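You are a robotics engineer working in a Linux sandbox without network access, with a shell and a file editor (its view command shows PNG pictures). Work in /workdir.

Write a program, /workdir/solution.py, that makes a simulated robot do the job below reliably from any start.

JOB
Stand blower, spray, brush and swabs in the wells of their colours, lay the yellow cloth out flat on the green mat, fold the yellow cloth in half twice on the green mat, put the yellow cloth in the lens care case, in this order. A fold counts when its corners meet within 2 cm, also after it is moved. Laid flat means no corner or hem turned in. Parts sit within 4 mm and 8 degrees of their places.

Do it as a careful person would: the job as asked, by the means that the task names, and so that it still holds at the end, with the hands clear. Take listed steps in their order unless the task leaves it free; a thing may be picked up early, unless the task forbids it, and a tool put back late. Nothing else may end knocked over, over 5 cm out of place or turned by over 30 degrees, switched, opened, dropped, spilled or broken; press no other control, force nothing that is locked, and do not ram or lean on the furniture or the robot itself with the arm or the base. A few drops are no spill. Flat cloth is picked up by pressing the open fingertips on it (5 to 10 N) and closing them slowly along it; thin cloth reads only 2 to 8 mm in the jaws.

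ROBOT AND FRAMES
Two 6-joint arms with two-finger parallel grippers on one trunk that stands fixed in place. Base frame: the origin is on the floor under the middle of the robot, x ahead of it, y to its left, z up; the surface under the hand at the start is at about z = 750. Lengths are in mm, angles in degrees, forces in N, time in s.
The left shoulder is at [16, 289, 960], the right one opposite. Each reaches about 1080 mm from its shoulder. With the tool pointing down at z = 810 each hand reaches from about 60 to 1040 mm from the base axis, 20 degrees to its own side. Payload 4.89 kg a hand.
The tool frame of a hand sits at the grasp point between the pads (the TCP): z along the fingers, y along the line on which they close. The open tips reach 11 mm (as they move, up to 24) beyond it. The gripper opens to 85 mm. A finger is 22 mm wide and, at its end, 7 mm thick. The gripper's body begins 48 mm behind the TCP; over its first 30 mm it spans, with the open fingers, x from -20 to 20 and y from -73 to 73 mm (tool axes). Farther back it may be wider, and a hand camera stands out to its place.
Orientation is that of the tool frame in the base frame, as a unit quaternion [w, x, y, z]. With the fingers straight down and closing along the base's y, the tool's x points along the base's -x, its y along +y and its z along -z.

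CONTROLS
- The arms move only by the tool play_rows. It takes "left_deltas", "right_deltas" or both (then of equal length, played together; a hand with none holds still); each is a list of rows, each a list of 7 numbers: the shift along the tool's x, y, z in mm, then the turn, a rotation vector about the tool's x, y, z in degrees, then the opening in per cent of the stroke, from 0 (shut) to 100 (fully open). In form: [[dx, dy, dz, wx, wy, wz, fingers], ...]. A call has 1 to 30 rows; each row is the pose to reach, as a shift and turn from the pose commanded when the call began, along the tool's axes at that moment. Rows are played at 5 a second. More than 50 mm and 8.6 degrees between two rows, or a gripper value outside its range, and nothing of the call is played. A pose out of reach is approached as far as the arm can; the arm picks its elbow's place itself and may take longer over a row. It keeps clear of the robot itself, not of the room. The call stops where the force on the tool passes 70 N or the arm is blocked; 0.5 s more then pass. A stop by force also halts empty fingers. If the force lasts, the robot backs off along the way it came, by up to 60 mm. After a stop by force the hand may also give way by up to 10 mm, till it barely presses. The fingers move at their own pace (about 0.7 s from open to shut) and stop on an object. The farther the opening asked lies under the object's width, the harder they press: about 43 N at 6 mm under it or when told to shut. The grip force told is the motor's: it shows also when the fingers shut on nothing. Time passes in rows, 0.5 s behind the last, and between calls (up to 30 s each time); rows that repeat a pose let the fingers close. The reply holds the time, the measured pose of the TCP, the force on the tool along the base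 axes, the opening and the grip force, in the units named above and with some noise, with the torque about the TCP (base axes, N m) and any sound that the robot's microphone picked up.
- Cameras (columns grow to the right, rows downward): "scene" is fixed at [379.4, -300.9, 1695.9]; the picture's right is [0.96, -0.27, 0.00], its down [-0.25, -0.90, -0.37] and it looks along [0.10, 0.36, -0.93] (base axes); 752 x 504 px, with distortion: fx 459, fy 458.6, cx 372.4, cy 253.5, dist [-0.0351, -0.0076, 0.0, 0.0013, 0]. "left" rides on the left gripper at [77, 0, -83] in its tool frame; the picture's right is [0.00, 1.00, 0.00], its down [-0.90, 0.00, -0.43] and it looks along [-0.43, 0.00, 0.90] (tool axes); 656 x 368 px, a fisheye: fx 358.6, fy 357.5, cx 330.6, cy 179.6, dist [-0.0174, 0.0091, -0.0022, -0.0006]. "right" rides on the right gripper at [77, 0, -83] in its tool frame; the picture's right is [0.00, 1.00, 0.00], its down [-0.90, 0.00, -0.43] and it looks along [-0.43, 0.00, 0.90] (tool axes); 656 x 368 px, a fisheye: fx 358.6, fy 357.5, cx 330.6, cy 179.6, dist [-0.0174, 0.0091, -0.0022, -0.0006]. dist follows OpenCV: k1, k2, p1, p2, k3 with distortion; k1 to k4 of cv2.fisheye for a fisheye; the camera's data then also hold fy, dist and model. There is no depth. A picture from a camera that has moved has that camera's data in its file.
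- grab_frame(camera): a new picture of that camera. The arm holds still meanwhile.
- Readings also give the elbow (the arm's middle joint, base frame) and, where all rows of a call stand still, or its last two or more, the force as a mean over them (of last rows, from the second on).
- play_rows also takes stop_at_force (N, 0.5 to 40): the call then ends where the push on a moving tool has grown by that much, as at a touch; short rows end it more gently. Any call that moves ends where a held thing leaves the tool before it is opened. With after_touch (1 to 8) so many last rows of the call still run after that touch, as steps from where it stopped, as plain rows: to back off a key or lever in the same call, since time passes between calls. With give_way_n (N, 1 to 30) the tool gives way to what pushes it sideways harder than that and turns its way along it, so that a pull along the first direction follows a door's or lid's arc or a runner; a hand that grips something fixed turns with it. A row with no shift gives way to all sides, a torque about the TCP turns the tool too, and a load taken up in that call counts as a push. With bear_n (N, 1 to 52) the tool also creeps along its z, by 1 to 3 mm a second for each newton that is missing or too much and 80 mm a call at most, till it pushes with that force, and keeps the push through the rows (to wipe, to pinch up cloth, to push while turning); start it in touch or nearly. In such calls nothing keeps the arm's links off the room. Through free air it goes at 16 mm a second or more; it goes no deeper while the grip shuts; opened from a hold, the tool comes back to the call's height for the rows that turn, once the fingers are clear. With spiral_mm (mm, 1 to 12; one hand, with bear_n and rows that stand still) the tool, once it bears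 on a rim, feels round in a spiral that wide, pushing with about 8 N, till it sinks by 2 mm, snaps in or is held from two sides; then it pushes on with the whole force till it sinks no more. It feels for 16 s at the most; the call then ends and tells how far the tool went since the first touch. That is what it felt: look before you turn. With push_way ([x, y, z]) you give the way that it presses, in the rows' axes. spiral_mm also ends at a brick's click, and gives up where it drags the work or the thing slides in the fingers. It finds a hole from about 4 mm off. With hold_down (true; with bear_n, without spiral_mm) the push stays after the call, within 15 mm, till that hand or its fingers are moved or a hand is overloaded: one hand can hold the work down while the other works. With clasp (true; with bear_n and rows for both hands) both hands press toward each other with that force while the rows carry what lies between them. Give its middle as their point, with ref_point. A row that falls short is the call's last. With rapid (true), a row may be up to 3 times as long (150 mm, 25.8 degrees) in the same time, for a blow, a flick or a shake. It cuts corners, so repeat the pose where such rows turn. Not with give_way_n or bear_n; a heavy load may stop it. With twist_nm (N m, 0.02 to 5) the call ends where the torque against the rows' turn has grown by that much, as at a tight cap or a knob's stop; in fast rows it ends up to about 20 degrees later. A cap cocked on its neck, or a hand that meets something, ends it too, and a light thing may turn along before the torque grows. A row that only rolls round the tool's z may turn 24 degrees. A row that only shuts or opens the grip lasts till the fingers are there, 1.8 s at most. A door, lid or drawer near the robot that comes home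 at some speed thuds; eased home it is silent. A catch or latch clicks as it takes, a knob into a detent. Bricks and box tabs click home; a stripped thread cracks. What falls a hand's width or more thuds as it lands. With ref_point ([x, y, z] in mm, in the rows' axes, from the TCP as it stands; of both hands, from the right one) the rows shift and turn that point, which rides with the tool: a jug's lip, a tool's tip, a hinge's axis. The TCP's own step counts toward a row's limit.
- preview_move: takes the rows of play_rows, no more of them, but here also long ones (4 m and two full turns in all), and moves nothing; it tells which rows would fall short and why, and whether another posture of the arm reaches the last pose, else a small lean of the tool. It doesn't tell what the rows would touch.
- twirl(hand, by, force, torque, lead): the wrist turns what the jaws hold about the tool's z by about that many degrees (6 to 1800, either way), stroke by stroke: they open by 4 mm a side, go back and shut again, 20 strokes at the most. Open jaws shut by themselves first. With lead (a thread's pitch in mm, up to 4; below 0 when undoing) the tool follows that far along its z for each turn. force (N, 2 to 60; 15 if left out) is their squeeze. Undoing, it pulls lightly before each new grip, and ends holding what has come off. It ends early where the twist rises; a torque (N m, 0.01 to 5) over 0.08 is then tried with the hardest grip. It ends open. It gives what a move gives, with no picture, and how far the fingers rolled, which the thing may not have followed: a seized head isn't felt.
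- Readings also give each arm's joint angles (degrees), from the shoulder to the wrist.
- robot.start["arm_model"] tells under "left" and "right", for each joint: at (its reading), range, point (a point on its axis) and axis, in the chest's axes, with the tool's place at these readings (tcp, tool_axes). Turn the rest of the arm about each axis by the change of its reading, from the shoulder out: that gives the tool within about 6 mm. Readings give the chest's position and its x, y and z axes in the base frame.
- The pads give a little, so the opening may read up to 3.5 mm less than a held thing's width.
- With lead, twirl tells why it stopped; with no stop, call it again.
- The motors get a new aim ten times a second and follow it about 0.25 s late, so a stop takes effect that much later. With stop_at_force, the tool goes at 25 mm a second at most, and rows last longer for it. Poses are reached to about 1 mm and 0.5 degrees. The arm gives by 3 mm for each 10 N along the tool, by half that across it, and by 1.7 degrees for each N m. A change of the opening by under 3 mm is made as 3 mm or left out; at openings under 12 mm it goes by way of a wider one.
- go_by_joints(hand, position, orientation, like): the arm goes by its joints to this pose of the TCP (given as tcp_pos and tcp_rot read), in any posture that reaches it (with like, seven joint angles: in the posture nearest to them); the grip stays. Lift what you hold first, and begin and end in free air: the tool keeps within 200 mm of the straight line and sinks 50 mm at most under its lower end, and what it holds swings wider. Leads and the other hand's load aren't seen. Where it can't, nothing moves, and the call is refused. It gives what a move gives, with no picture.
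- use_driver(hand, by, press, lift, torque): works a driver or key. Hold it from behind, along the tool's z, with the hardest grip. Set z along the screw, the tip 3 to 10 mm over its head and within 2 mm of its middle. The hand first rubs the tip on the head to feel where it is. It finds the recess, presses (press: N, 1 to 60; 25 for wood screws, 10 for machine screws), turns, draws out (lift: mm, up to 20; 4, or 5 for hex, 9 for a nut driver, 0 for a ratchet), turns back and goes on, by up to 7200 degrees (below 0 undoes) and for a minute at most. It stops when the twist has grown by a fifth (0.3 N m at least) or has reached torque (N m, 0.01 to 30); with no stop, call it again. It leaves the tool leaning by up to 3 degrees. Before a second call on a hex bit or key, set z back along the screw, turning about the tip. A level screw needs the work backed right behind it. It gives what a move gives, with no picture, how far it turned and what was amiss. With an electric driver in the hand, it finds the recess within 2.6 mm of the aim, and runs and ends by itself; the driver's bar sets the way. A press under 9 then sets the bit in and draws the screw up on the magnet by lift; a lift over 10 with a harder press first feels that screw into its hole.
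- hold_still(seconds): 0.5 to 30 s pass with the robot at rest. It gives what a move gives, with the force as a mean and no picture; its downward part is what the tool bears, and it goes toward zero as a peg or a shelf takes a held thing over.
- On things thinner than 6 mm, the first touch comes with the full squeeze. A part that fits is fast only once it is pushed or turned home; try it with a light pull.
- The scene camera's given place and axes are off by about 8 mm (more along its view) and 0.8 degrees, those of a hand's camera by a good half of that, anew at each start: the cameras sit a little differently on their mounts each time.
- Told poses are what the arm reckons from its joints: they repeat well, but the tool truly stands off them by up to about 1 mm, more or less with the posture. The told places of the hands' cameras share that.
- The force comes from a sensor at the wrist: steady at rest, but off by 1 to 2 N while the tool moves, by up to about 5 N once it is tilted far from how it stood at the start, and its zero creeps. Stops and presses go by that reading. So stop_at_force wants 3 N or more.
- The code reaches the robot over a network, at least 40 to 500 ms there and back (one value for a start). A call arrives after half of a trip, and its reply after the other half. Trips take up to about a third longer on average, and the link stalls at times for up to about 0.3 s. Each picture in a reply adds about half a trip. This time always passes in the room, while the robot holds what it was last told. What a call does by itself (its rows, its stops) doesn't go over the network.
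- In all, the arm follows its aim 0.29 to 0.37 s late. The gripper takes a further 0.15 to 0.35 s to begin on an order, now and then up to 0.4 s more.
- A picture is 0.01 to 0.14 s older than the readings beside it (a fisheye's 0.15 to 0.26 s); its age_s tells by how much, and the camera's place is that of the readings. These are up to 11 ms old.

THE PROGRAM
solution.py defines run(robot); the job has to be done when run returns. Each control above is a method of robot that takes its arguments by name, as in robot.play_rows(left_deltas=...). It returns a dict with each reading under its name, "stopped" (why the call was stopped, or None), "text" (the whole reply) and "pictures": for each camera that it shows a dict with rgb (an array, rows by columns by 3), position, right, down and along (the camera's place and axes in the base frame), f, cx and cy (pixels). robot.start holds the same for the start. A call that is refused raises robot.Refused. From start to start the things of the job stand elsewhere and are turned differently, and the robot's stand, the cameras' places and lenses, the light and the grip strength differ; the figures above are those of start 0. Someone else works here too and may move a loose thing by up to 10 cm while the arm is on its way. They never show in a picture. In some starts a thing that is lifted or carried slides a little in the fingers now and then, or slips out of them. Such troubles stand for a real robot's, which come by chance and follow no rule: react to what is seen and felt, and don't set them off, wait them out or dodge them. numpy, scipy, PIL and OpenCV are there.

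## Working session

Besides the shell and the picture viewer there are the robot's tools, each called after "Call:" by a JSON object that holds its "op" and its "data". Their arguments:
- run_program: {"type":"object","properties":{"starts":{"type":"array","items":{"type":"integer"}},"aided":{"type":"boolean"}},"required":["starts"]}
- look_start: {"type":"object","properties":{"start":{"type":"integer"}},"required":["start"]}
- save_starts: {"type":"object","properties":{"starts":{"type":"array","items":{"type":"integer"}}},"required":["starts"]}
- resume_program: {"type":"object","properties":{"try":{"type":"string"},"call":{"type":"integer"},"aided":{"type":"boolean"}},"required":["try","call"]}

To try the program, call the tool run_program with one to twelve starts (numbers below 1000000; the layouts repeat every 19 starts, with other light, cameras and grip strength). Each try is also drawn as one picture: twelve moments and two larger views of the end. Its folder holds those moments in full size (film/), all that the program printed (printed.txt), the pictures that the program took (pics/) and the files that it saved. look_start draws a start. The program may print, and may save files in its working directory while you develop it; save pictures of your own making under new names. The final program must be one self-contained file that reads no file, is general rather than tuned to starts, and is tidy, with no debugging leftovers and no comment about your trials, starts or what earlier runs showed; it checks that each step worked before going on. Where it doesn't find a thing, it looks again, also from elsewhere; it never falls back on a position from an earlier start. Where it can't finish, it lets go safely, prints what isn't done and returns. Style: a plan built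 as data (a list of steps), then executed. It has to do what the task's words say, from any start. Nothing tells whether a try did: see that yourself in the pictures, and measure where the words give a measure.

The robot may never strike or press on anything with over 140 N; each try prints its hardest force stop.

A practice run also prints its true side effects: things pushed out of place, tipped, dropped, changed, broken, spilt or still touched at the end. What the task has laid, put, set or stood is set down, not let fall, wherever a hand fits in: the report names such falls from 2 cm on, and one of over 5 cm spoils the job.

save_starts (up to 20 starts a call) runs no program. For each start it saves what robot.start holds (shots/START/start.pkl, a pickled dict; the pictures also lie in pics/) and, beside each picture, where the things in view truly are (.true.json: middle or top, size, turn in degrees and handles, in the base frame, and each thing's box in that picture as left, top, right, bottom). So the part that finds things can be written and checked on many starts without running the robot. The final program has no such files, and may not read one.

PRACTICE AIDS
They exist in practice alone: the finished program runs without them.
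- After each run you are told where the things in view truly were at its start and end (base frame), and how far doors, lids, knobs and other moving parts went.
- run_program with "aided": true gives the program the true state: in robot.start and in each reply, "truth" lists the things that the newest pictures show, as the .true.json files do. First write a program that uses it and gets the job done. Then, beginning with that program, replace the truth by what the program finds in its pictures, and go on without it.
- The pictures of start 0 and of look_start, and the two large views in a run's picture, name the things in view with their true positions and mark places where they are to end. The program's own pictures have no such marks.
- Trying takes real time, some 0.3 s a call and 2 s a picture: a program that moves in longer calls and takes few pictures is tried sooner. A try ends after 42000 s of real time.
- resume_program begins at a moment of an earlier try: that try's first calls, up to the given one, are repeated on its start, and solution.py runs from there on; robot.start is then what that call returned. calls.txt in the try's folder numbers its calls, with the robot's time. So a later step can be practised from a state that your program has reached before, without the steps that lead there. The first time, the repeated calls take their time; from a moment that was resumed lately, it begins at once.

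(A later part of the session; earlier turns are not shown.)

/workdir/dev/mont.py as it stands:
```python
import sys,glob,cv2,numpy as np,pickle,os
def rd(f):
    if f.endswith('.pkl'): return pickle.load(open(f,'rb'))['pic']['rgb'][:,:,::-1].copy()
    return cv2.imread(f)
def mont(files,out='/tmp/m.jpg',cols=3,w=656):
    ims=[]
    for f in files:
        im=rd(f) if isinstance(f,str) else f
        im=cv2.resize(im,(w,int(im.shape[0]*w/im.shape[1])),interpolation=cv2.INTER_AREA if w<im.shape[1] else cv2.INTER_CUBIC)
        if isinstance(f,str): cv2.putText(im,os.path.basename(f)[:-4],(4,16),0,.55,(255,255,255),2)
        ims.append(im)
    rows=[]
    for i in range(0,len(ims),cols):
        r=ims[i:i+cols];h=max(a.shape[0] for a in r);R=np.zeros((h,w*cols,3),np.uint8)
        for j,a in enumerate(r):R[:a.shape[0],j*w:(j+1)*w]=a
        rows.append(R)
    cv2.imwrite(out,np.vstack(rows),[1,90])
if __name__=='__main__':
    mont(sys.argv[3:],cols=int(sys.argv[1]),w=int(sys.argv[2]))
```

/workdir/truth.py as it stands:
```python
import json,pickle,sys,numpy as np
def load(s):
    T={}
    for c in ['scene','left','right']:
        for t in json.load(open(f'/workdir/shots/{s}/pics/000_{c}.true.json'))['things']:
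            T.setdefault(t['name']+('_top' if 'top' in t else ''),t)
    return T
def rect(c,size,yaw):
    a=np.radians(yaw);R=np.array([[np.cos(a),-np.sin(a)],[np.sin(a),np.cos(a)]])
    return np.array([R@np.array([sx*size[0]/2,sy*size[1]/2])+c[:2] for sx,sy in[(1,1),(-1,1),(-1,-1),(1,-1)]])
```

```bash
cd /workdir; sed -n 140,608p dev/src/40_items.py
```

```text
    def merit(yaw):
        tips = place + np.outer([-1, 1], unit(yaw + 90)) * (item.width / 2 + 16)
        cloth = min(norm(bench.heap[:, None] - tips).min(initial=30.0), 30)
        return min(hand_clearance(bench, place, yaw, item), 25) + 0.4 * cloth - 0.02 * abs(yaw - liked)
    return max(bench.rig.bearing(hand, place) + np.arange(-140, 141, 10), key=merit)


def carry_path(bench, item, start, goal):
    """Poses that take an item from one pose to another, as low as the things on the way allow."""
    count = int(max(norm(goal.pos[:2] - start.pos[:2]) / 15, 1)) + 1
    poses = [between(start, goal, share) for share in np.linspace(0, 1, count + 1)]
    xy = np.array([pose.pos[:2] for pose in poses])
    foot = np.full(len(xy), MAT_Z + 12)
    foot[box_distance(xy, bench.case.middle, CASE_SIZE, bench.case.angle) < 45] = CASE_TOP_Z + 14
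    if len(bench.heap):
        foot[norm(xy[:, None] - bench.heap).min(axis=1) < item.width / 2 + 12] = TABLE_Z + 70
    for place, radius, top in obstacles(bench, item):
        for k, pose in enumerate(poses):
            if norm(xy[k] - place) < radius + item.width / 2 + 8 or \
                    box_distance(place, xy[k], (30, item.width + 24), pose.yaw) < radius + 4:
                foot[k] = max(foot[k], top + 10)
            elif box_distance(place, xy[k], (40, 140), pose.yaw) < radius + 6:
                foot[k] = max(foot[k], top - item.grip_height - 5)
    foot = ndimage.maximum_filter1d(foot, 3)
    foot = np.max(foot - 15 * np.abs(np.arange(len(xy))[:, None] - np.arange(len(xy))), axis=1)
    lifted = [pose._replace(pos=at(pose.pos, z + item.grip_height)) for pose, z in zip(poses, foot)]
    bends = [k for k in range(len(xy)) if k in (0, len(xy) - 1) or abs(foot[k - 1] - 2 * foot[k] + foot[k + 1]) > 1]
    return [lifted[k] for k in bends] + [goal]


def holds(rig, hand, item):
    return -4.5 < rig.width(hand) - item.width < 7


def backed(pose, length):
    """A pose drawn back along its fingers."""
    return pose._replace(pos=pose.pos - rotation(pose).apply([0, 0, length]))


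def seize(bench, hand, item, grip):
    """Goes on to a grip and shuts the fingers on an item; False if they meet something or miss it."""
    rig = bench.rig
    if not rig.go(hand, grip, step=5, stop_at_force=5):
        rig.go(hand, grip._replace(gap=item.width + 6), grip._replace(gap=item.width - 7), hold=1)
        if holds(rig, hand, item):
            bench.loose.pop(item.name, None)
            bench.busy = hand
            return True
    rig.go(hand, rig.changed(hand, gap=grip.gap), backed(grip, 70))
    return False


def let_go(bench, hand, item):
    """Opens the fingers round an item and draws them clear of it."""
    rig, bench.busy = bench.rig, None
    loose = rig.changed(hand, gap=min(item.width + 24, 60))
    rig.go(hand, loose, hold=2)
    rig.go(hand, backed(loose, item_height(item) - item.grip_height + 35), step=15)


def put_down(bench, hand, item):
    """Lowers the held item till it touches, and lets go."""
    bench.rig.go(hand, bench.rig.changed(hand, -45), step=4, stop_at_force=4)
    let_go(bench, hand, item)


def set_down(bench, hand, item):
    """Stands the held item on a free place of the mat; it may hang lower in the fingers than it was taken."""
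    rig, place = bench.rig, free_spot(bench, item)
    above = rig.changed(hand, pos=at(place, MAT_Z + item.grip_height + 10))
    rig.go(hand, *[pose._replace(pos=pose.pos + 25 * UP) for pose in carry_path(bench, item, rig.aim[hand], above)], step=30)
    put_down(bench, hand, item)
    bench.loose[item.name] = place


def room_at(bench, item, xy):
    """How far a place is from the other things."""
    return min(*[norm(xy - place) - radius for place, radius, _ in obstacles(bench, item)],
               box_distance(xy, bench.case.middle, CASE_SIZE, bench.case.angle) + 20,
               norm(bench.heap - xy).min(initial=200.0) + 20)


def mat_places(bench):
    return [bench.on_mat(x - 10, y - 20) for x, y in grid((80, 20), (100, 20))]


def free_spot(bench, item):
    """A place on the mat, clear of other things, that both hands reach."""
    places = [xy for xy in mat_places(bench) if all(bench.rig.reaches(h, Pose(at(xy, CLEAR_Z), 0.0, OPEN), 25) for h in HANDS)]
    return max(places, key=lambda xy: min(room_at(bench, item, xy), 95) - 0.05 * norm(xy - bench.on_mat(-40, -60)))


def nearest_hand(bench, xy):
    return min(HANDS, key=lambda hand: norm(xy - bench.rig.shoulder[hand][:2]))


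def tug_cloth_off(bench, hand, item):
    """Draws the cloth a little away from an item that it touches."""
    rig, place = bench.rig, bench.loose[item.name]
    view = bench.look(hand, camera_over(place, 1030, rig.yaws(hand, place, heading(bench.heap.mean(axis=0) - place), 360)[0], 12))
    plan = Plan(view, place, 150, TABLE_Z + 25, 2.0)
    yellow = ndimage.binary_opening(is_colour(plan.rgb, 'yellow'), np.ones((3, 3)))
    note('cloth gap', norm(plan.xy[yellow] - place).min(initial=99.0) - item.width / 2)
    if norm(plan.xy[yellow] - place).min(initial=99.0) > item.width / 2 + 8:
        return
    inner = plan.xy[ndimage.binary_erosion(yellow, iterations=7)]
    for xy in sorted(inner, key=lambda xy: abs(norm(xy - place) - 55))[:400:10]:
        end = xy + unit(heading(bench.heap.mean(axis=0) - place)) * 45
        for yaw in rig.yaws(hand, xy, heading(place - xy), 45):
            if all(hand_clearance(bench, p, yaw) > 12 and rig.reaches(hand, Pose(at(p, CLEAR_Z), yaw, 0.0)) for p in (xy, end)):
                if pinch(rig, {hand: Pose(at(xy, CLEAR_Z), yaw, 40.0)}):
                    rig.go(hand, rig.changed(hand, pos=at(end, rig.aim[hand].pos[2] + 10)), step=8)
                    release(rig, [hand], 44)
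                return


def pick_item(bench, hand, item, liked_yaw):
    """Takes an upright item from the table; False if it is not standing where it was last seen, or is missed."""
    rig = bench.rig
    gap = item.width + 24
    if norm(bench.heap - bench.loose[item.name]).min(initial=99.0) < item.width / 2 + 25:
        tug_cloth_off(bench, hand, item)
    place, height = bench.loose[item.name], CLEAR_Z
    for _ in range(5):
        yaw = grasp_yaw(bench, hand, item, place, liked_yaw) if height == CLEAR_Z else rig.aim[hand].yaw
        pose = Pose(at(place, height), yaw, gap)
        if not rig.reaches(hand, pose):
            return False
        rig.go(hand, *(rig.over(hand, pose, CLEAR_Z) if height == CLEAR_Z else [pose]), hold=2)
        view = rig.view(hand)
        seen = find_item([view], item, place, 130, exclude=lambda xy: in_case(bench, xy))
        if seen is None or norm(seen - place) < 15 and not stands_at(view, item, at(seen, TABLE_Z), bench.case, 15):
            del bench.loose[item.name]
            return False
        shift, place = norm(seen - place), seen
        bench.loose[item.name] = place
        if height < CLEAR_Z and shift < 4:
            rig.go(hand, pose._replace(pos=at(place, height)))
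            return seize(bench, hand, item, rig.changed(hand, pos=at(place, TABLE_Z + item.grip_height)))
        height = CLEAR_Z if shift > 15 else TABLE_Z + item_height(item) + tip_reach(gap) + 8
    return False


def well_poses(bench, hand, item):
    """Where the hand holds an item to look at its well, and where the item then stands in it."""
    well = on_case(bench.case, item.well)
    for yaw in (*bench.rig.yaws(hand, well, bench.case.angle + 180, 360), *bench.rig.yaws(hand, well, bench.case.angle, 360)):
        across = unit(bench.case.angle + 90)
        looking = Pose(at(well - 45 * across, CASE_TOP_Z + 18 + item.grip_height), yaw, item.width - 7)
        seated = looking._replace(pos=at(well, CASE_FLOOR_Z + item.grip_height))
        if all(bench.rig.reaches(hand, p._replace(pos=at(p.pos, CLEAR_Z + 20))) for p in (looking, seated)):
            return looking, seated
    return None


def lower_into(rig, hand, mouth):
    """Lowers an item from 9 mm over its well, feeling round the rim if it catches; True once it is in."""
    def depth():
        return mouth.pos[2] - 9 - rig.pos(hand)[2]

    rig.go(hand, mouth._replace(pos=at(mouth.pos, rig.aim[hand].pos[2])), mouth, step=15, hold=1)
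    rig.go(hand, mouth._replace(pos=mouth.pos - [0, 0, 38]), step=3, stop_at_force=5)
    caught = depth()
    note('depth', caught)
    if caught > 11:
        return True
    rig.go(hand, rig.aim[hand], hold=2, bear_n=9, spiral_mm=5)
    note('spiral', depth(), rig.pos(hand) - mouth.pos)
    return depth() > min(caught + 9, 11)


def put_in_well(bench, hand, item):
    """Stands the held item in its well; False if it had to be put down elsewhere."""
    rig = bench.rig
    empty = [i for i in ITEMS if i not in bench.stood]
    for _ in range(3):
        poses = well_poses(bench, hand, item)
        if poses is None:
            break
        looking, seated = poses
        rig.go(hand, *carry_path(bench, item, rig.aim[hand], looking), step=35, hold=2)
        view = rig.view(hand)
        slide = slid_by(view, item, rig.pos(hand) - item.grip_height * UP, bench.case)
        if slide is None:
            break
        case = find_well(view, bench.case, item, empty)
        if case is None:
            rig.go(hand, rig.changed(hand, 170), hold=2)
            locate_case(bench, hand, rig.view(hand))
            continue
        bench.case = case
        height = WELL_TOP_Z + 9 + item.grip_height + max(slide - 2, 0)
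        if lower_into(rig, hand, seated._replace(pos=at(on_case(case, item.well), height))):
            let_go(bench, hand, item)
            return True
        rig.go(hand, rig.changed(hand, 30), step=15)
        break
    set_down(bench, hand, item)
    return False


def stands_in_well(bench, hand, item):
    """Looks at a well from its side, and from another side if that shows something amiss."""
    rig = bench.rig
    for side in (-1, 1):
        well = on_case(bench.case, item.well)
        pose = camera_over(well + unit(bench.case.angle + 90) * side * 120, 1010,
                           rig.yaws(hand, well, bench.case.angle)[0], 50)
        view = bench.look(hand, bench.within_reach(hand, pose))
        case = locate_case(bench, hand, view)
        if stands_at(view, item, at(on_case(case, item.well), CASE_FLOOR_Z), case, 6.5):
            return True
    return False


def stand_item(bench, item):
    rig = bench.rig
    for _ in range(ITEM_TRIES):
        try:
            if item.name not in bench.loose and not set_upright(bench, item):
                continue
            above = Pose(at(bench.loose[item.name], CLEAR_Z), 0.0, OPEN)
            takers = [hand for hand in HANDS[::-1] if rig.reaches(hand, above, 20)]
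            if not takers:
                raise Trouble(f'the {item.name} is out of reach')
            hand = next((h for h in takers if well_poses(bench, h, item)), takers[0])
            bench.park(other(hand))
            poses = well_poses(bench, hand, item)
            if (pick_item(bench, hand, item, poses[0].yaw if poses else rig.aim[hand].yaw)
                    and put_in_well(bench, hand, item) and stands_in_well(bench, hand, item)):
                bench.stood.append(item)
                return
        except (Slipped, Blocked) as mishap:
            note('MISHAP', mishap)
            bench.loose.pop(item.name, None)
            clear_hands(bench)
    raise Trouble(f'the {item.name} does not stand in its well')


def check_items(bench):
    """Stands again what no longer stands properly in its well."""
    bench.park('right')
    row = on_case(bench.case, (0, -60))
    view = bench.look('left', bench.within_reach('left', camera_over(row, 1080, bench.rig.yaws('left', row, bench.case.angle)[0], 80)))
    case = locate_case(bench, 'left', view)
    for item in list(bench.stood):
        if not stands_at(view, item, at(on_case(case, item.well), CASE_FLOOR_Z), case, 6.5):
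            bench.park('right')
            if not stands_in_well(bench, 'left', item):
                bench.stood.remove(item)
                stand_item(bench, item)


def clear_hands(bench):
    """After a mishap: opens the hands where they are and draws them back, up and apart."""
    rig, bench.busy = bench.rig, None
    for hand in HANDS:
        rig.sync(hand)
        for move in (lambda: rig.changed(hand, gap=min(rig.width(hand) + 30, OPEN)), lambda: backed(rig.aim[hand], 40),
                     lambda: rig.changed(hand, pos=rig.aim[hand].pos + [0, OUTWARD[hand] * 25, 60])):
            with contextlib.suppress(Slipped, Blocked):
                rig.go(hand, move(), step=20, hold=1)


# ---------------------------------------------------------------- fallen items

def sight_item(bench, item, near=None):
    """How an item lies or stands, from two close views of each patch of its colour in turn."""
    if near is None:
        views = bench.overview()
        bench.case = find_case(views, bench.case.middle, 130) or bench.case
        places = paint_places(views, item, bench.case, bench.mat.middle)
    for place in [near] if near is not None else places[:5]:
        hand = nearest_hand(bench, place)
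        if bench.rig.reaches(hand, Pose(at(place, CLEAR_Z), 0.0, OPEN)):
            bench.park(other(hand))
            sight = fit_item([bench.look_at(hand, place + [0, side], 1000) for side in (-75, 75)], item, place, bench.case)
            if sight:
                return sight
    return None if near is None else sight_item(bench, item)


def grip_on(bench, item, sight, yaw, lean):
    """The pose that has the fingertips round an item's body, leaning toward its foot and clear of the ground."""
    pose = Pose(None, yaw, item.width + 20, -unit(heading(sight.axis)) * lean)
    way = rotation(pose).apply([0, 0, 1])
    tips = sight.foot + sight.axis * (item.grip_height - 23) + way * 13 * norm(np.cross(way, sight.axis))
    lowest = (CASE_FLOOR_Z + 2 if in_case(bench, tips[:2]) else MAT_Z) + 2 + 11 * unit(lean)[1]
    return pose._replace(pos=tips - way * (max(lowest - tips[2], 0) / -way[2] + 23))


def erecting(bench, hand, item, sight):
    """The grip on a lying item, the pose in which it then stands on the same spot, and the room for both; or None."""
    xy, way, tilt = (sight.foot + 30 * sight.axis)[:2], heading(sight.axis), tilt_of(sight.axis)
    for yaw in bench.rig.yaws(hand, xy, way, 360):
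        grip = grip_on(bench, item, sight, yaw, min(tilt - 35, 55))
        stand = grip._replace(lean=grip.lean + unit(way) * tilt)
        foot = (rotation(stand) * rotation(grip).inv()).apply(sight.foot - grip.pos)
        stand = stand._replace(pos=at(xy, MAT_Z + 12) - foot, gap=item.width - 7)
        if all(bench.rig.reaches(hand, pose._replace(pos=at(pose.pos, z)), 25) for pose in (grip, stand) for z in (780, CLEAR_Z)):
            swept = xy + np.outer(np.linspace(-150, 120, 10), unit(way))
            beyond = box_distance(swept, bench.on_mat(-100, 0), MAT_SIZE + [200, 60], bench.mat.angle).max()
            return grip, stand, min(*(room_at(bench, item, p) - 75 for p in swept), -beyond)
    return None


def finger_rooms(bench, grip):
    """How far the left and the right finger of an upright hand are from the case's walls and wells."""
    rims = [np.linspace(a, b, 100) for a, b in CASE_WALLS] + [item.well + item.well_radius * CIRCLE for item in ITEMS]
    return [box_distance(on_case(bench.case, np.concatenate(rims)), grip.pos[:2] + unit(grip.yaw + side) * (grip.gap / 2 + 5),
                         (22, 10), grip.yaw).min() for side in (90, -90)]


def roll_aside(bench, hand, item, sight, way):
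    """Rolls a lying item along a heading under the fingertips; tells the place."""
    rig, body = bench.rig, sight.foot + 35 * sight.axis
    touch_down(rig, {hand: Pose(at(body[:2] + unit(way), CLEAR_Z), rig.yaws(hand, body, way)[0], 14.0)}, 3, body[2] + item.width / 2)
    rig.go(hand, rig.changed(hand, pos=rig.aim[hand].pos + at(unit(way) * 42, 0)), step=4, bear_n=3)
    rig.go(hand, rig.changed(hand, 60), step=20)
    return body[:2] + unit(way) * 25


def fetch(bench, item, sight):
    """Lays a lying item where there is room to stand it up, or rolls it to where it can be taken; tells the place."""
    rig, way = bench.rig, heading(sight.axis)
    options = []
    for hand, xy, goal in itertools.product(HANDS, mat_places(bench)[::3], range(-135, 136, 45)):
        plan = erecting(bench, hand, item, Sight(at(xy - 30 * unit(goal), MAT_Z + item.width / 2), at(unit(goal), 0)))
        for yaw in rig.yaws(hand, sight.foot, way) if plan else []:
            grip = grip_on(bench, item, sight, yaw, 0)
            laid = Pose(at(xy, grip.pos[2] + 8), yaw + wrap(goal - way), item.width - 7)
            if all(rig.reaches(hand, pose._replace(pos=at(pose.pos, CLEAR_Z))) for pose in (grip, laid)):
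                options.append((min(plan[2], 25) + min(hand_clearance(bench, grip.pos[:2], yaw, item), 10)
                                - 0.03 * abs(laid.yaw - yaw) - 0.02 * norm(laid.pos - grip.pos), hand, grip, laid))
    if not options:
        raise Trouble(f'the {item.name} lies out of reach')
    _, hand, grip, laid = max(options, key=lambda option: option[0])
    bench.park(other(hand))
    rig.go(hand, *rig.over(hand, backed(grip, 45), CLEAR_Z))
    left, right = finger_rooms(bench, grip)
    note('rooms', left, right)
    if min(left, right) < 1 or not seize(bench, hand, item, grip):
        return roll_aside(bench, hand, item, sight, grip.yaw + (90 if left > right else -90))
    way_there = np.linspace(grip.pos[:2], laid.pos[:2], 12)
    crowded = any(norm(way_there - place).min() < radius + 85 for place, radius, _ in obstacles(bench, item))
    rig.go(hand, *rig.over(hand, laid, CLEAR_Z if crowded else grip.pos[2] + 42), step=25)
    rig.go(hand, rig.changed(hand, -45), step=3, stop_at_force=4)
    let_go(bench, hand, item)
    return laid.pos[:2]


def set_upright(bench, item):
    """Finds an item that is lost, has fallen or sits askew, and stands it on the mat; False if that fails."""
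    rig, near = bench.rig, None
    for fetched in range(4):
        sight = sight_item(bench, item, near)
        if sight is None:
            return False
        xy, tilt = sight.foot[:2], tilt_of(sight.axis)
        note('SIGHT', sight, tilt)
        if tilt < 12 and not in_case(bench, xy):
            bench.loose[item.name] = xy
            return True
        if tilt < 50:
            hand = nearest_hand(bench, xy)
            bench.park(other(hand))
            grip = grip_on(bench, item, sight, grasp_yaw(bench, hand, item, xy, rig.yaws(hand, xy, bench.case.angle)[0]), tilt)
            rig.go(hand, *rig.over(hand, backed(grip, 65), CLEAR_Z))
            if not seize(bench, hand, item, grip):
                return False
            rig.go(hand, backed(rig.aim[hand], 30), backed(rig.aim[hand], 40)._replace(lean=(0.0, 0.0)), step=10)
            set_down(bench, hand, item)
            return True
        plans = [(hand, *plan) for hand in HANDS if (plan := erecting(bench, hand, item, sight))]
        hand, grip, stand, room = max(plans, key=lambda plan: plan[3], default=(None, None, None, -np.inf))
        if room > -25 * min(fetched, 2) and not in_case(bench, xy):
            bench.park(other(hand))
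            rig.go(hand, *rig.over(hand, backed(grip, 45), CLEAR_Z))
            if not seize(bench, hand, item, grip):
                return False
            rig.go(hand, rig.changed(hand, 22), stand._replace(pos=stand.pos + 8 * UP), stand, step=15)
            put_down(bench, hand, item)
            bench.loose[item.name] = (sight.foot + 30 * sight.axis)[:2]
            return True
        near = fetch(bench, item, sight)
    return False


# ---------------------------------------------------------------- making room on the mat

WORK_SIZE = MAT_SIZE + [40, -10]


def free_table(views, case, near):
    """A map of how far each place is from anything that lies on the table, the case apart."""
    plans = [Plan(view, near, 420, TABLE_Z, 3.0) for view in views]
    bare = np.any([(is_colour(p.rgb, 'wood') | is_colour(p.rgb, 'green')) & p.seen for p in plans], axis=0)
    bare |= box_distance(plans[0].xy, case.middle, CASE_SIZE, case.angle) < 18
    return plans[0], ndimage.distance_transform_edt(~ndimage.binary_opening(~bare, np.ones((4, 4)))) * 3.0


def slide_case(bench, goal):
    """Takes the case by a wall of its tray and slides it to a place."""
    rig, hand = bench.rig, 'left'
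    bench.park(other(hand))
    for attempt in range(5):
        case = locate_case(bench, hand)
        miss, turn = norm(goal.middle - case.middle), wrap(goal.angle - case.angle)
        if miss < 12 + 4 * attempt and abs(turn) < 6 + 3 * attempt:
            return
        grips = []
        for local, along in (((0, -136), 0), ((-98.5, -45), 90), ((98.5, -45), 90)):
            xy = on_case(case, local)
            for yaw in rig.yaws(hand, xy, case.angle + along):
                pose = Pose(at(xy, CASE_TOP_Z + 6), yaw, 24.0)
                end = Pose(at(on_case(goal, local), CASE_TOP_Z + 10), yaw + turn, 0.0)
                if all(rig.reaches(hand, p._replace(pos=at(p.pos, CLEAR_Z))) for p in (pose, end)):
                    grips.append((min(hand_clearance(bench, xy, yaw), 50) - 0.3 * xy[1] - 0.05 * abs(yaw), pose, end))
        if not grips or attempt == 4:
            break
        _, pose, end = max(grips, key=lambda grip: grip[0])
        with contextlib.suppress(Slipped, Blocked):
            rig.go(hand, *rig.over(hand, backed(pose, 26), CLEAR_Z))
            if not rig.go(hand, pose, step=5, stop_at_force=6):
                rig.go(hand, pose._replace(gap=0.0), hold=1)
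                if rig.width(hand) > 0.4:
                    rig.go(hand, rig.changed(hand, 4), hold=2)
                    rig.go(hand, between(rig.aim[hand], end, 0.03), between(rig.aim[hand], end, 0.97), end, step=8)
                    rig.go(hand, rig.changed(hand, -4), step=2)
        rig.go(hand, rig.changed(hand, gap=24.0))
        rig.go(hand, rig.changed(hand, 40))
    raise Trouble('the case could not be slid')


def make_room(bench):
    """Slides the case off the part of the mat that the cloth needs."""
    bench.park('right')
    view = bench.look_at('left', bench.case.middle + [30, 60], 1150)
    case = locate_case(bench, 'left', view)
    rim = np.concatenate([on_case(case, np.linspace(a, b, 25)) for a, b in CASE_WALLS[:4]])

    wells = on_case(case, [item.well for item in ITEMS])

    def overlap(shift):
        """How far the case is in the way of the cloth, or its items in the way of a hand's camera."""
        return max(0, *(-box_distance(points + shift, bench.mat.middle, WORK_SIZE + [0, 2 * more], bench.mat.angle).min()
                        for points, more in ((rim, 0), (wells, 78))))

    if overlap(np.zeros(2)) < 15:
        return
    views = [view, bench.look_at('left', case.middle + [60, 140], 1120, -70), bench.rig.view('scene')]
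    plan, room = free_table(views, case, case.middle + [0, 60])
    front = turned(rim - bench.mat.middle, -bench.mat.angle)[:, 0].min() + MAT_SIZE[0] / 2
    over_table = rim[turned(rim - bench.mat.middle, -bench.mat.angle)[:, 0] > 50 - MAT_SIZE[0] / 2]

    def cost(shift):
        tight = max(15 - min(plan.read(room, over_table + shift * [1, share]).min() for share in (0.5, 1)), 0)
        return norm(shift) + 6 * overlap(shift) + 30 * tight + 30 * max(min(front, 0) - front - shift[0], 0)

    shift = min(grid((60, 10), (110, 5)) + [-20, 110], key=cost)
    note('shift', shift, cost(shift))
    bench.case_home = bench.case_home or case
    slide_case(bench, Spot(case.middle + shift, case.angle))


def case_back(bench):
    if bench.case_home is not None:
        slide_case(bench, bench.case_home)
        bench.case_home = None
```

```bash
cd /workdir; python3 -c "
import truth as tr, numpy as np
for s in range(19):
    t=tr.load(s); c=t['lens care case']; m=t.get('green mat_top')
    print(s, 'case', np.round(c['centre']).tolist(), round(c['yaw']), 'mat', np.round(m.get('top',m.get('centre'))).tolist(), round(m['yaw']))
print(list(t.keys()))
"
```

```text
0 case [581.0, 244.0, 766.0] -1 mat [544.0, 60.0, 752.0] -90
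1 case [565.0, 178.0, 766.0] 69 mat [544.0, 10.0, 752.0] -90
2 case [632.0, 308.0, 765.0] 0 mat [594.0, 60.0, 752.0] -90
3 case [794.0, 278.0, 765.0] 92 mat [694.0, 60.0, 752.0] -90
4 case [523.0, 428.0, 764.0] 93 mat [494.0, 110.0, 752.0] -90
5 case [655.0, 334.0, 765.0] 18 mat [644.0, 60.0, 752.0] -90
6 case [779.0, 188.0, 766.0] -112 mat [694.0, 10.0, 752.0] -90
7 case [563.0, 177.0, 766.0] -19 mat [544.0, 10.0, 752.0] -90
8 case [535.0, 241.0, 766.0] 98 mat [494.0, 60.0, 752.0] -90
9 case [654.0, 271.0, 766.0] -32 mat [644.0, 60.0, 752.0] -90
10 case [677.0, 358.0, 764.0] -167 mat [644.0, 10.0, 752.0] -90
11 case [635.0, 244.0, 766.0] -118 mat [544.0, 60.0, 752.0] -90
12 case [568.0, 440.0, 764.0] 29 mat [544.0, 110.0, 752.0] -90
13 case [686.0, 236.0, 766.0] 17 mat [644.0, 60.0, 752.0] -90
14 case [593.0, 179.0, 766.0] 41 mat [494.0, 10.0, 752.0] -90
15 case [517.0, 356.0, 764.0] 20 mat [494.0, 10.0, 752.0] -90
16 case [718.0, 335.0, 764.0] -176 mat [694.0, 10.0, 752.0] -90
17 case [797.0, 215.0, 765.0] 80 mat [694.0, 10.0, 752.0] -90
18 case [513.0, 549.0, 764.0] 167 mat [494.0, 160.0, 752.0] -90
['lens care case', 'orange air blower', 'blue spray bottle', 'green lens brush', 'purple swab tube', 'yellow cloth', 'green mat_top', 'lens care case_top', 'tilt foot', 'rubber foot', 'lens cap', 'focus ring', 'projector', 'console power button', 'dust filter']
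```

```bash
cd /workdir; ls runs/036_start178 runs/036_start178/pics; cat runs/036_start178/log.txt | cut -c1-260 | tail -70; sed -n 1,60p dev/src/20_vision.py
```

```text
runs/036_start178:
calls.txt
film
film.png
log.txt
pics
printed.txt
solution.py
state_packet.pkl
v013_right.pkl
v015_right.pkl
v016_left.pkl
v018_right.pkl
v020_right.pkl
v022_right.pkl
v023_left.pkl
v028_left.pkl
v029_right.pkl
v032_left.pkl
v034_left.pkl
v037_left.pkl
v040_left.pkl
v045_left.pkl
v047_left.pkl
v049_left.pkl
v050_right.pkl

runs/036_start178/pics:
127_right.json
127_right.png
142_right.json
142_right.png
144_right.json
144_right.png
145_left.json
145_left.png
148_right.json
148_right.png
150_right.json
150_right.png
152_right.json
152_right.png
153_left.json
153_left.png
159_left.json
159_left.png
160_right.json
160_right.png
163_left.json
163_left.png
165_left.json
165_left.png
169_left.json
169_left.png
172_left.json
172_left.png
178_left.json
178_left.png
180_left.json
180_left.png
182_left.json
182_left.png
183_right.json
183_right.png
[20 261.6|553] TRUE half [[383, -63, 708], [376, -53, 702], [367, -59, 702], [365, -58, 704]] open 0.17 top 787.0 sides [14.0, 11.0, 3.0, 19.0]
[20 261.6|553] GAPS half [14, 18, 19, 11, 12, 3] [array([-0.1,  0.1, -0.3]), array([-0.3,  0.3,  0.2])]
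[21 264.4|608] move None {} ('left', array([558.9,  56.5, 791.3]), array([-0.6, -0.2,  0.6]), 2.6) ('right', array([558. , -59.7, 793.1]), array([-0.8,  0.4,  0.2]), 3.3)
[22 264.4|612] view right
[23 264.4|616] view left
[23 264.4|616] TRUE laid [[468, -63, 753], [459, -54, 753], [455, -61, 759], [454, -58, 761]] open 0.24 top 787.0 sides [13.0, 10.0, 4.0, 17.0]
[23 264.4|616] GAPS laid [13, 14, 17, 10, 10, 4] [2.6, 3.3] [array([-0.6, -0.2,  0.6]), array([-0.8,  0.4,  0.2])]
[24 265.6|633] CALL 1.2 {'left_deltas': [[1.0557389369493813, 2.2498316431678905e-16, 2.4871650723044536, 0.0, 0.0, 0.0, 0.0]], 'right_deltas': [[0.2308987533465395, -2.2954227186623957e-17, 6.612075183540964, 0.0, 0.0, 0.0,
[24 265.6|633] move None {} ('left', array([558.7,  56.5, 789.4]), array([0.3, 0.4, 2. ]), 3.3) ('right', array([558.2, -59.3, 789. ]), array([-0.7,  1.2,  6.2]), 3.3)
[25 268.2|667] CALL 2.6 {'left_deltas': [[0.0, 0.0, 0.0, 0.0, 0.0, 0.0, 18.823529411764707], [0.0, 0.0, 0.0, 0.0, 0.0, 0.0, 18.823529411764707], [0.0, 0.0, 0.0, 0.0, 0.0, 0.0, 18.823529411764707]], 'right_deltas': [[0.0, 0.0
[25 268.2|667] move None {} ('left', array([559. ,  56.7, 788.4]), array([-0.1,  0.1,  0.2]), 15.8) ('right', array([558.3, -58.9, 789.7]), array([-0.2,  0.4,  0.4]), 15.8)
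[26 269.6|679] CALL 1.4 {'left_deltas': [[5.2395753767446636e-15, -1.9555605836231183e-16, -12.499999999999993, 0.0, 0.0, 0.0, 18.823529411764707], [1.0479150753489327e-14, -3.9111211672462366e-16, -24.999999999999986, 0.0, 
[26 269.6|679] move None {} ('left', array([559.3,  83.9, 853. ]), array([ 0.6,  0.3, -0.6]), 15.8) ('right', array([558.6, -62.1, 856.6]), array([-0.3,  0.2, -0.3]), 15.8)
[27 274.3|693] move None {} ('left', array([ 485.2,  127.3, 1117.4]), array([ 0.3, -0.1,  0.1]), 85.1) ('right', array([ 485.5, -132.8, 1117.2]), array([ 0.3,  0.6, -0.2]), 85.1)
[28 274.3|695] view left
[29 274.3|697] view right
[29 274.3|697] TRUE seen [[468, -63, 753], [458, -54, 753], [455, -60, 760], [454, -57, 761]] open 0.27 top 770.0 sides [13.0, 10.0, 3.0, 17.0]
[29 274.3|697] outline area 0.26 [516.49  -0.54] [131.04 125.4 ] 1.43 [([455, -60], 100, 1.5, 0), ([583, -58], 92, 2.5, 115), ([579, 59], 94, 2.2, 166), ([452, 60], 90, 3.2, 114)]
[29 274.3|697] TRUE fold2 [[468, -63, 753], [458, -54, 753], [455, -60, 760], [454, -57, 761]] open 0.27 top 770.0 sides [13.0, 10.0, 3.0, 17.0]
[29 274.3|697] GAPS fold2 [13, 15, 17, 10, 9, 3] [131.04 125.4 ]
[29 274.3|697] STATE packet
[30 277.8|705] move None {} ('right', array([ 339.3, -519.4, 1027.7]), array([ 0. ,  0.3, -0.6]), 85.1)
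[31 282.3|716] move None {} ('left', array([559.6,  74.6, 833.8]), array([-0.1,  0.1,  0.8]), 27.7)
[32 282.3|718] view left
[33 284.1|728] move None {} ('left', array([558.9,  54.6, 788.1]), array([-0.1,  0.2,  1. ]), 27.7)
[34 284.1|730] view left
[35 286.5|759] CALL 2.4 {'left_deltas': [[-2.3161163656504735e-14, -1.2666376073501768e-17, -0.8096384343428451, 0.0, 0.0, 0.0, 0.0], [-2.3161163656504735e-14, -1.2666376073501768e-17, -0.8096384343428451, 0.0, 0.0, 0.0, 0.0
[35 286.5|759] move None {} ('left', array([559.5,  54.9, 789.9]), array([ 0.3, -0.3,  3.2]), 0.0)
[35 286.5|759] PINCH again 0.0 [ 0.3 -0.3  3.2]
[36 290.8|784] move None {} ('left', array([512.8,  -6.5, 970.5]), array([-0.2, -0.7,  0.4]), 0.0)
[37 290.8|786] view left
[37 290.8|786] TRUE hang [[468, -63, 753], [458, -54, 753], [455, -61, 760], [455, -57, 761]] open 0.26 top 770.0 sides [13.0, 10.0, 4.0, 16.0]
[37 290.8|786] GAPS hang [13, 15, 16, 10, 9, 4] 0.0
[37 290.8|786] ways [[19.0, 26.0, -90.0], [9.0, 26.0, 90.0], [18.0, 116.0, -90.0], [5.0, -244.0, 90.0]]
[38 294.1|796] move None {} ('left', array([415.6, 218.1, 974.7]), array([ 0.1, -0.6,  1. ]), 0.0)
[39 299.7|815] move None {} ('left', array([612.2, 312.8, 794.4]), array([ 0. , -0.5,  0.8]), 0.0)
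[40 299.7|817] view left
[40 299.7|817] TRUE laid [[468, -63, 753], [458, -54, 753], [455, -61, 760], [455, -57, 761]] open 0.26 top 770.0 sides [13.0, 10.0, 4.0, 16.0]
[40 299.7|817] GAPS laid [13, 15, 16, 10, 9, 4] [ 0.  -0.5  0.8]
[41 300.8|820] CALL 1.1 {'left_deltas': [[0.0, 0.0, 0.0, 0.0, 0.0, 0.0, 0.0]]}
[41 300.8|820] move None {} ('left', array([612.1, 312.7, 794.5]), array([-0.2, -0.7,  0.6]), 0.0)
[42 302.4|823] CALL 1.6 {'left_deltas': [[0.0, 0.0, 0.0, 0.0, 0.0, 0.0, 18.823529411764707], [0.0, 0.0, 0.0, 0.0, 0.0, 0.0, 18.823529411764707], [0.0, 0.0, 0.0, 0.0, 0.0, 0.0, 18.823529411764707]]}
[42 302.4|823] move None {} ('left', array([612.1, 312.7, 794.4]), array([ 0. , -0.2,  0.7]), 15.8)
[43 303.9|827] CALL 1.5 {'left_deltas': [[-1.698414877966948e-14, -1.9852821895495073e-14, -12.500000000000028, 0.0, 0.0, 0.0, 18.823529411764707], [1.576969394386805e-14, -1.483664803938664e-14, -25.00000000000005, 0.0, 0.0
[43 303.9|827] move None {} ('left', array([616.8, 301.9, 863.1]), array([-0.2, -0.8, -0.1]), 15.8)
[44 307.4|835] move None {} ('left', array([527.1, 287.3, 996.5]), array([0.4, 0. , 0.4]), 85.1)
[45 307.4|838] view left
[45 307.4|838] case [560.73 324.59 341.17] 2.87 1.21
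[46 310.0|844] move None {} ('left', array([ 490.3,  287.9, 1117.3]), array([-0.1, -0.3,  0.3]), 85.1)
[47 310.0|845] view left
[48 314.0|856] move None {} ('left', array([ 421.7,  155.6, 1237.5]), array([-0.1, -0.2,  0.2]), 85.1) ('right', array([ 420.9, -105.8, 1236.8]), array([-0.3, -0.6, -0.1]), 85.1)
[49 314.0|858] view left
[50 314.0|860] view right
[50 314.0|860] TRUE seen [[468, -63, 753], [458, -54, 753], [455, -61, 760], [455, -57, 761]] open 0.26 top 770.0 sides [13.0, 10.0, 4.0, 16.0]
[50 314.0|860] outline area 0.26 [517.01  -0.11] [131.69 124.79] 1.32 [([454, -60], 95, 1.4, 0), ([583, -56], 97, 2.4, 115), ([575, 60], 96, 3.0, 163), ([451, 59], 90, 2.9, 114)]
[50 314.0|860] TRUE seen [[468, -63, 753], [458, -54, 753], [455, -61, 760], [455, -57, 761]] open 0.26 top 770.0 sides [13.0, 10.0, 4.0, 16.0]
[50 314.0|860] outline area 0.26 [517.01  -0.11] [131.69 124.79] 1.32 [([454, -60], 95, 1.4, 0), ([583, -56], 97, 2.4, 115), ([575, 60], 96, 3.0, 163), ([451, 59], 90, 2.9, 114)]
[50 314.0|860] TRUE tray [[468, -63, 753], [458, -54, 753], [455, -61, 760], [455, -57, 761]] open 0.26 top 770.0 sides [13.0, 10.0, 4.0, 16.0]
[50 314.0|860] GAPS tray [13, 15, 16, 10, 9, 4] [131.69 124.79]
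[50 314.0|860] Traceback (most recent call last):
  File "solution.py", line 2319, in run
    if fold2(b): pack2(b)
                 ~~~~~^^^
  File "solution.py", line 2314, in pack2
    release(rig, [hand], 16, CASE_FLOOR_Z, 14); check_packed(b)
                                                ~~~~~~~~~~~~^^^
  File "solution.py", line 2120, in check_packed
    raise Spoiled
<run_path>.Spoiled



# ---------------------------------------------------------------- colours

# Hue range (0 to 180, may wrap), least saturation, least brightness.
COLOURS = {
    'wood': (170, 15, 45, 30),
    'orange': (5, 18, 120, 70),
    'yellow': (18, 36, 70, 45),
    'green': (40, 88, 70, 25),
    'blue': (98, 120, 80, 35),
    'purple': (128, 165, 70, 30),
}


def is_colour(rgb, name):
    low, high, saturation, brightness = COLOURS[name]
    h, s, v = cv2.split(cv2.cvtColor(rgb, cv2.COLOR_RGB2HSV))
    hue = (h >= low) & (h <= high) if low < high else (h >= low) | (h <= high)
    return hue & (s >= saturation) & (v >= brightness)


def ramp(x, low, high):
    return np.clip((x - low) / (high - low), 0, 1).astype(np.float32)


def likeness(rgb, name):
    """How much each pixel looks like the paint of an item or of its well, 0 to 1."""
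    soft = cv2.GaussianBlur(rgb, (0, 0), 0.7)
    r, g, b = np.moveaxis(soft.astype(np.float32) + 4, -1, 0)
    top = np.maximum(np.maximum(r, g), b)
    colourless = ramp((top - np.minimum(np.minimum(r, g), b)) / top, 0.42, 0.25)
    if name == 'plain':
        return colourless
    if name == 'dark':
        return ramp(r / np.median(r), 0.75, 0.45)
    if name == 'orange':
        hue, wood = (g - b) / np.maximum(r - b, 1), is_colour(soft, 'wood')
        deep = ramp((g - b) / top, 0.15, 0.27) * ramp(g / b / np.percentile(np.append((g / b)[wood], 1.15), 25), 1.3, 1.75)
        glaring = ramp(hue - np.percentile(np.append(hue[wood], 0.22), 25), 0.1, 0.15) * ramp(hue, 0.62, 0.55) * ramp(r, 175, 205)
        return np.maximum(is_colour(soft, name) * deep, glaring * ramp((r - b) / r, 0.3, 0.42))
    if name == 'green':
        return is_colour(soft, name) * ramp(b / g, 0.67, 0.57)
    return is_colour(soft, name).astype(np.float32)


def largest_patch(mask):
    labels, count = ndimage.label(mask)
    return labels == 1 + np.argmax(np.bincount(labels.ravel())[1:]) if count else mask


def climb(score, start, steps):
    """The nearest maximum of a score."""
    start = np.asarray(start, float)
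    found = minimize(lambda x: -score(x), start, method='Nelder-Mead',
                     options={'initial_simplex': np.vstack([start, start + np.diag(steps)]),
                              'xatol': 0.03, 'fatol': 1e-4})
    return found.x, -found.fun
```

```bash
cd /workdir; python3 dev/mont.py 3 656 runs/036_start178/pics/152_right.png runs/036_start178/pics/153_left.png runs/036_start178/pics/159_left.png runs/036_start178/pics/160_right.png runs/036_start178/pics/163_left.png runs/036_start178/pics/165_left.png; grep -n "CASE_\|TRAY_" dev/src/*.py | grep "^dev/src/20_vision.py:[0-9]*:[A-Z]" ; grep -n "^CASE\|^TRAY\|^WELL\|^MAT\|^TABLE" dev/src/*.py
```

```text
dev/src/20_vision.py:220:CASE_SIZE = np.array([200.0, 275.0])
dev/src/20_vision.py:221:CASE_TOP_Z, WELL_TOP_Z, CASE_FLOOR_Z = 779.0, 772.0, 755.0
dev/src/20_vision.py:222:TRAY_MIDDLE, TRAY_SIZE = np.array([0.0, -38.0]), np.array([194.0, 193.0])
dev/src/20_vision.py:223:CASE_WALLS = [((-98.5, -136), (-98.5, 136)), ((98.5, -136), (98.5, 136)), ((-98.5, -136), (98.5, -136)),
dev/src/10_camera.py:18:TABLE_Z = 750.0
dev/src/10_camera.py:19:MAT_Z = 752.0
dev/src/20_vision.py:69:MAT_SIZE = np.array([296.0, 320.0])
dev/src/20_vision.py:220:CASE_SIZE = np.array([200.0, 275.0])
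dev/src/20_vision.py:221:CASE_TOP_Z, WELL_TOP_Z, CASE_FLOOR_Z = 779.0, 772.0, 755.0
dev/src/20_vision.py:222:TRAY_MIDDLE, TRAY_SIZE = np.array([0.0, -38.0]), np.array([194.0, 193.0])
dev/src/20_vision.py:223:CASE_WALLS = [((-98.5, -136), (-98.5, 136)), ((98.5, -136), (98.5, 136)), ((-98.5, -136), (98.5, -136)),
dev/src/50_cloth.py:5:TABLE_EDGE = MAT_SIZE[0] / 2 + 6     # from the middle of the mat
```

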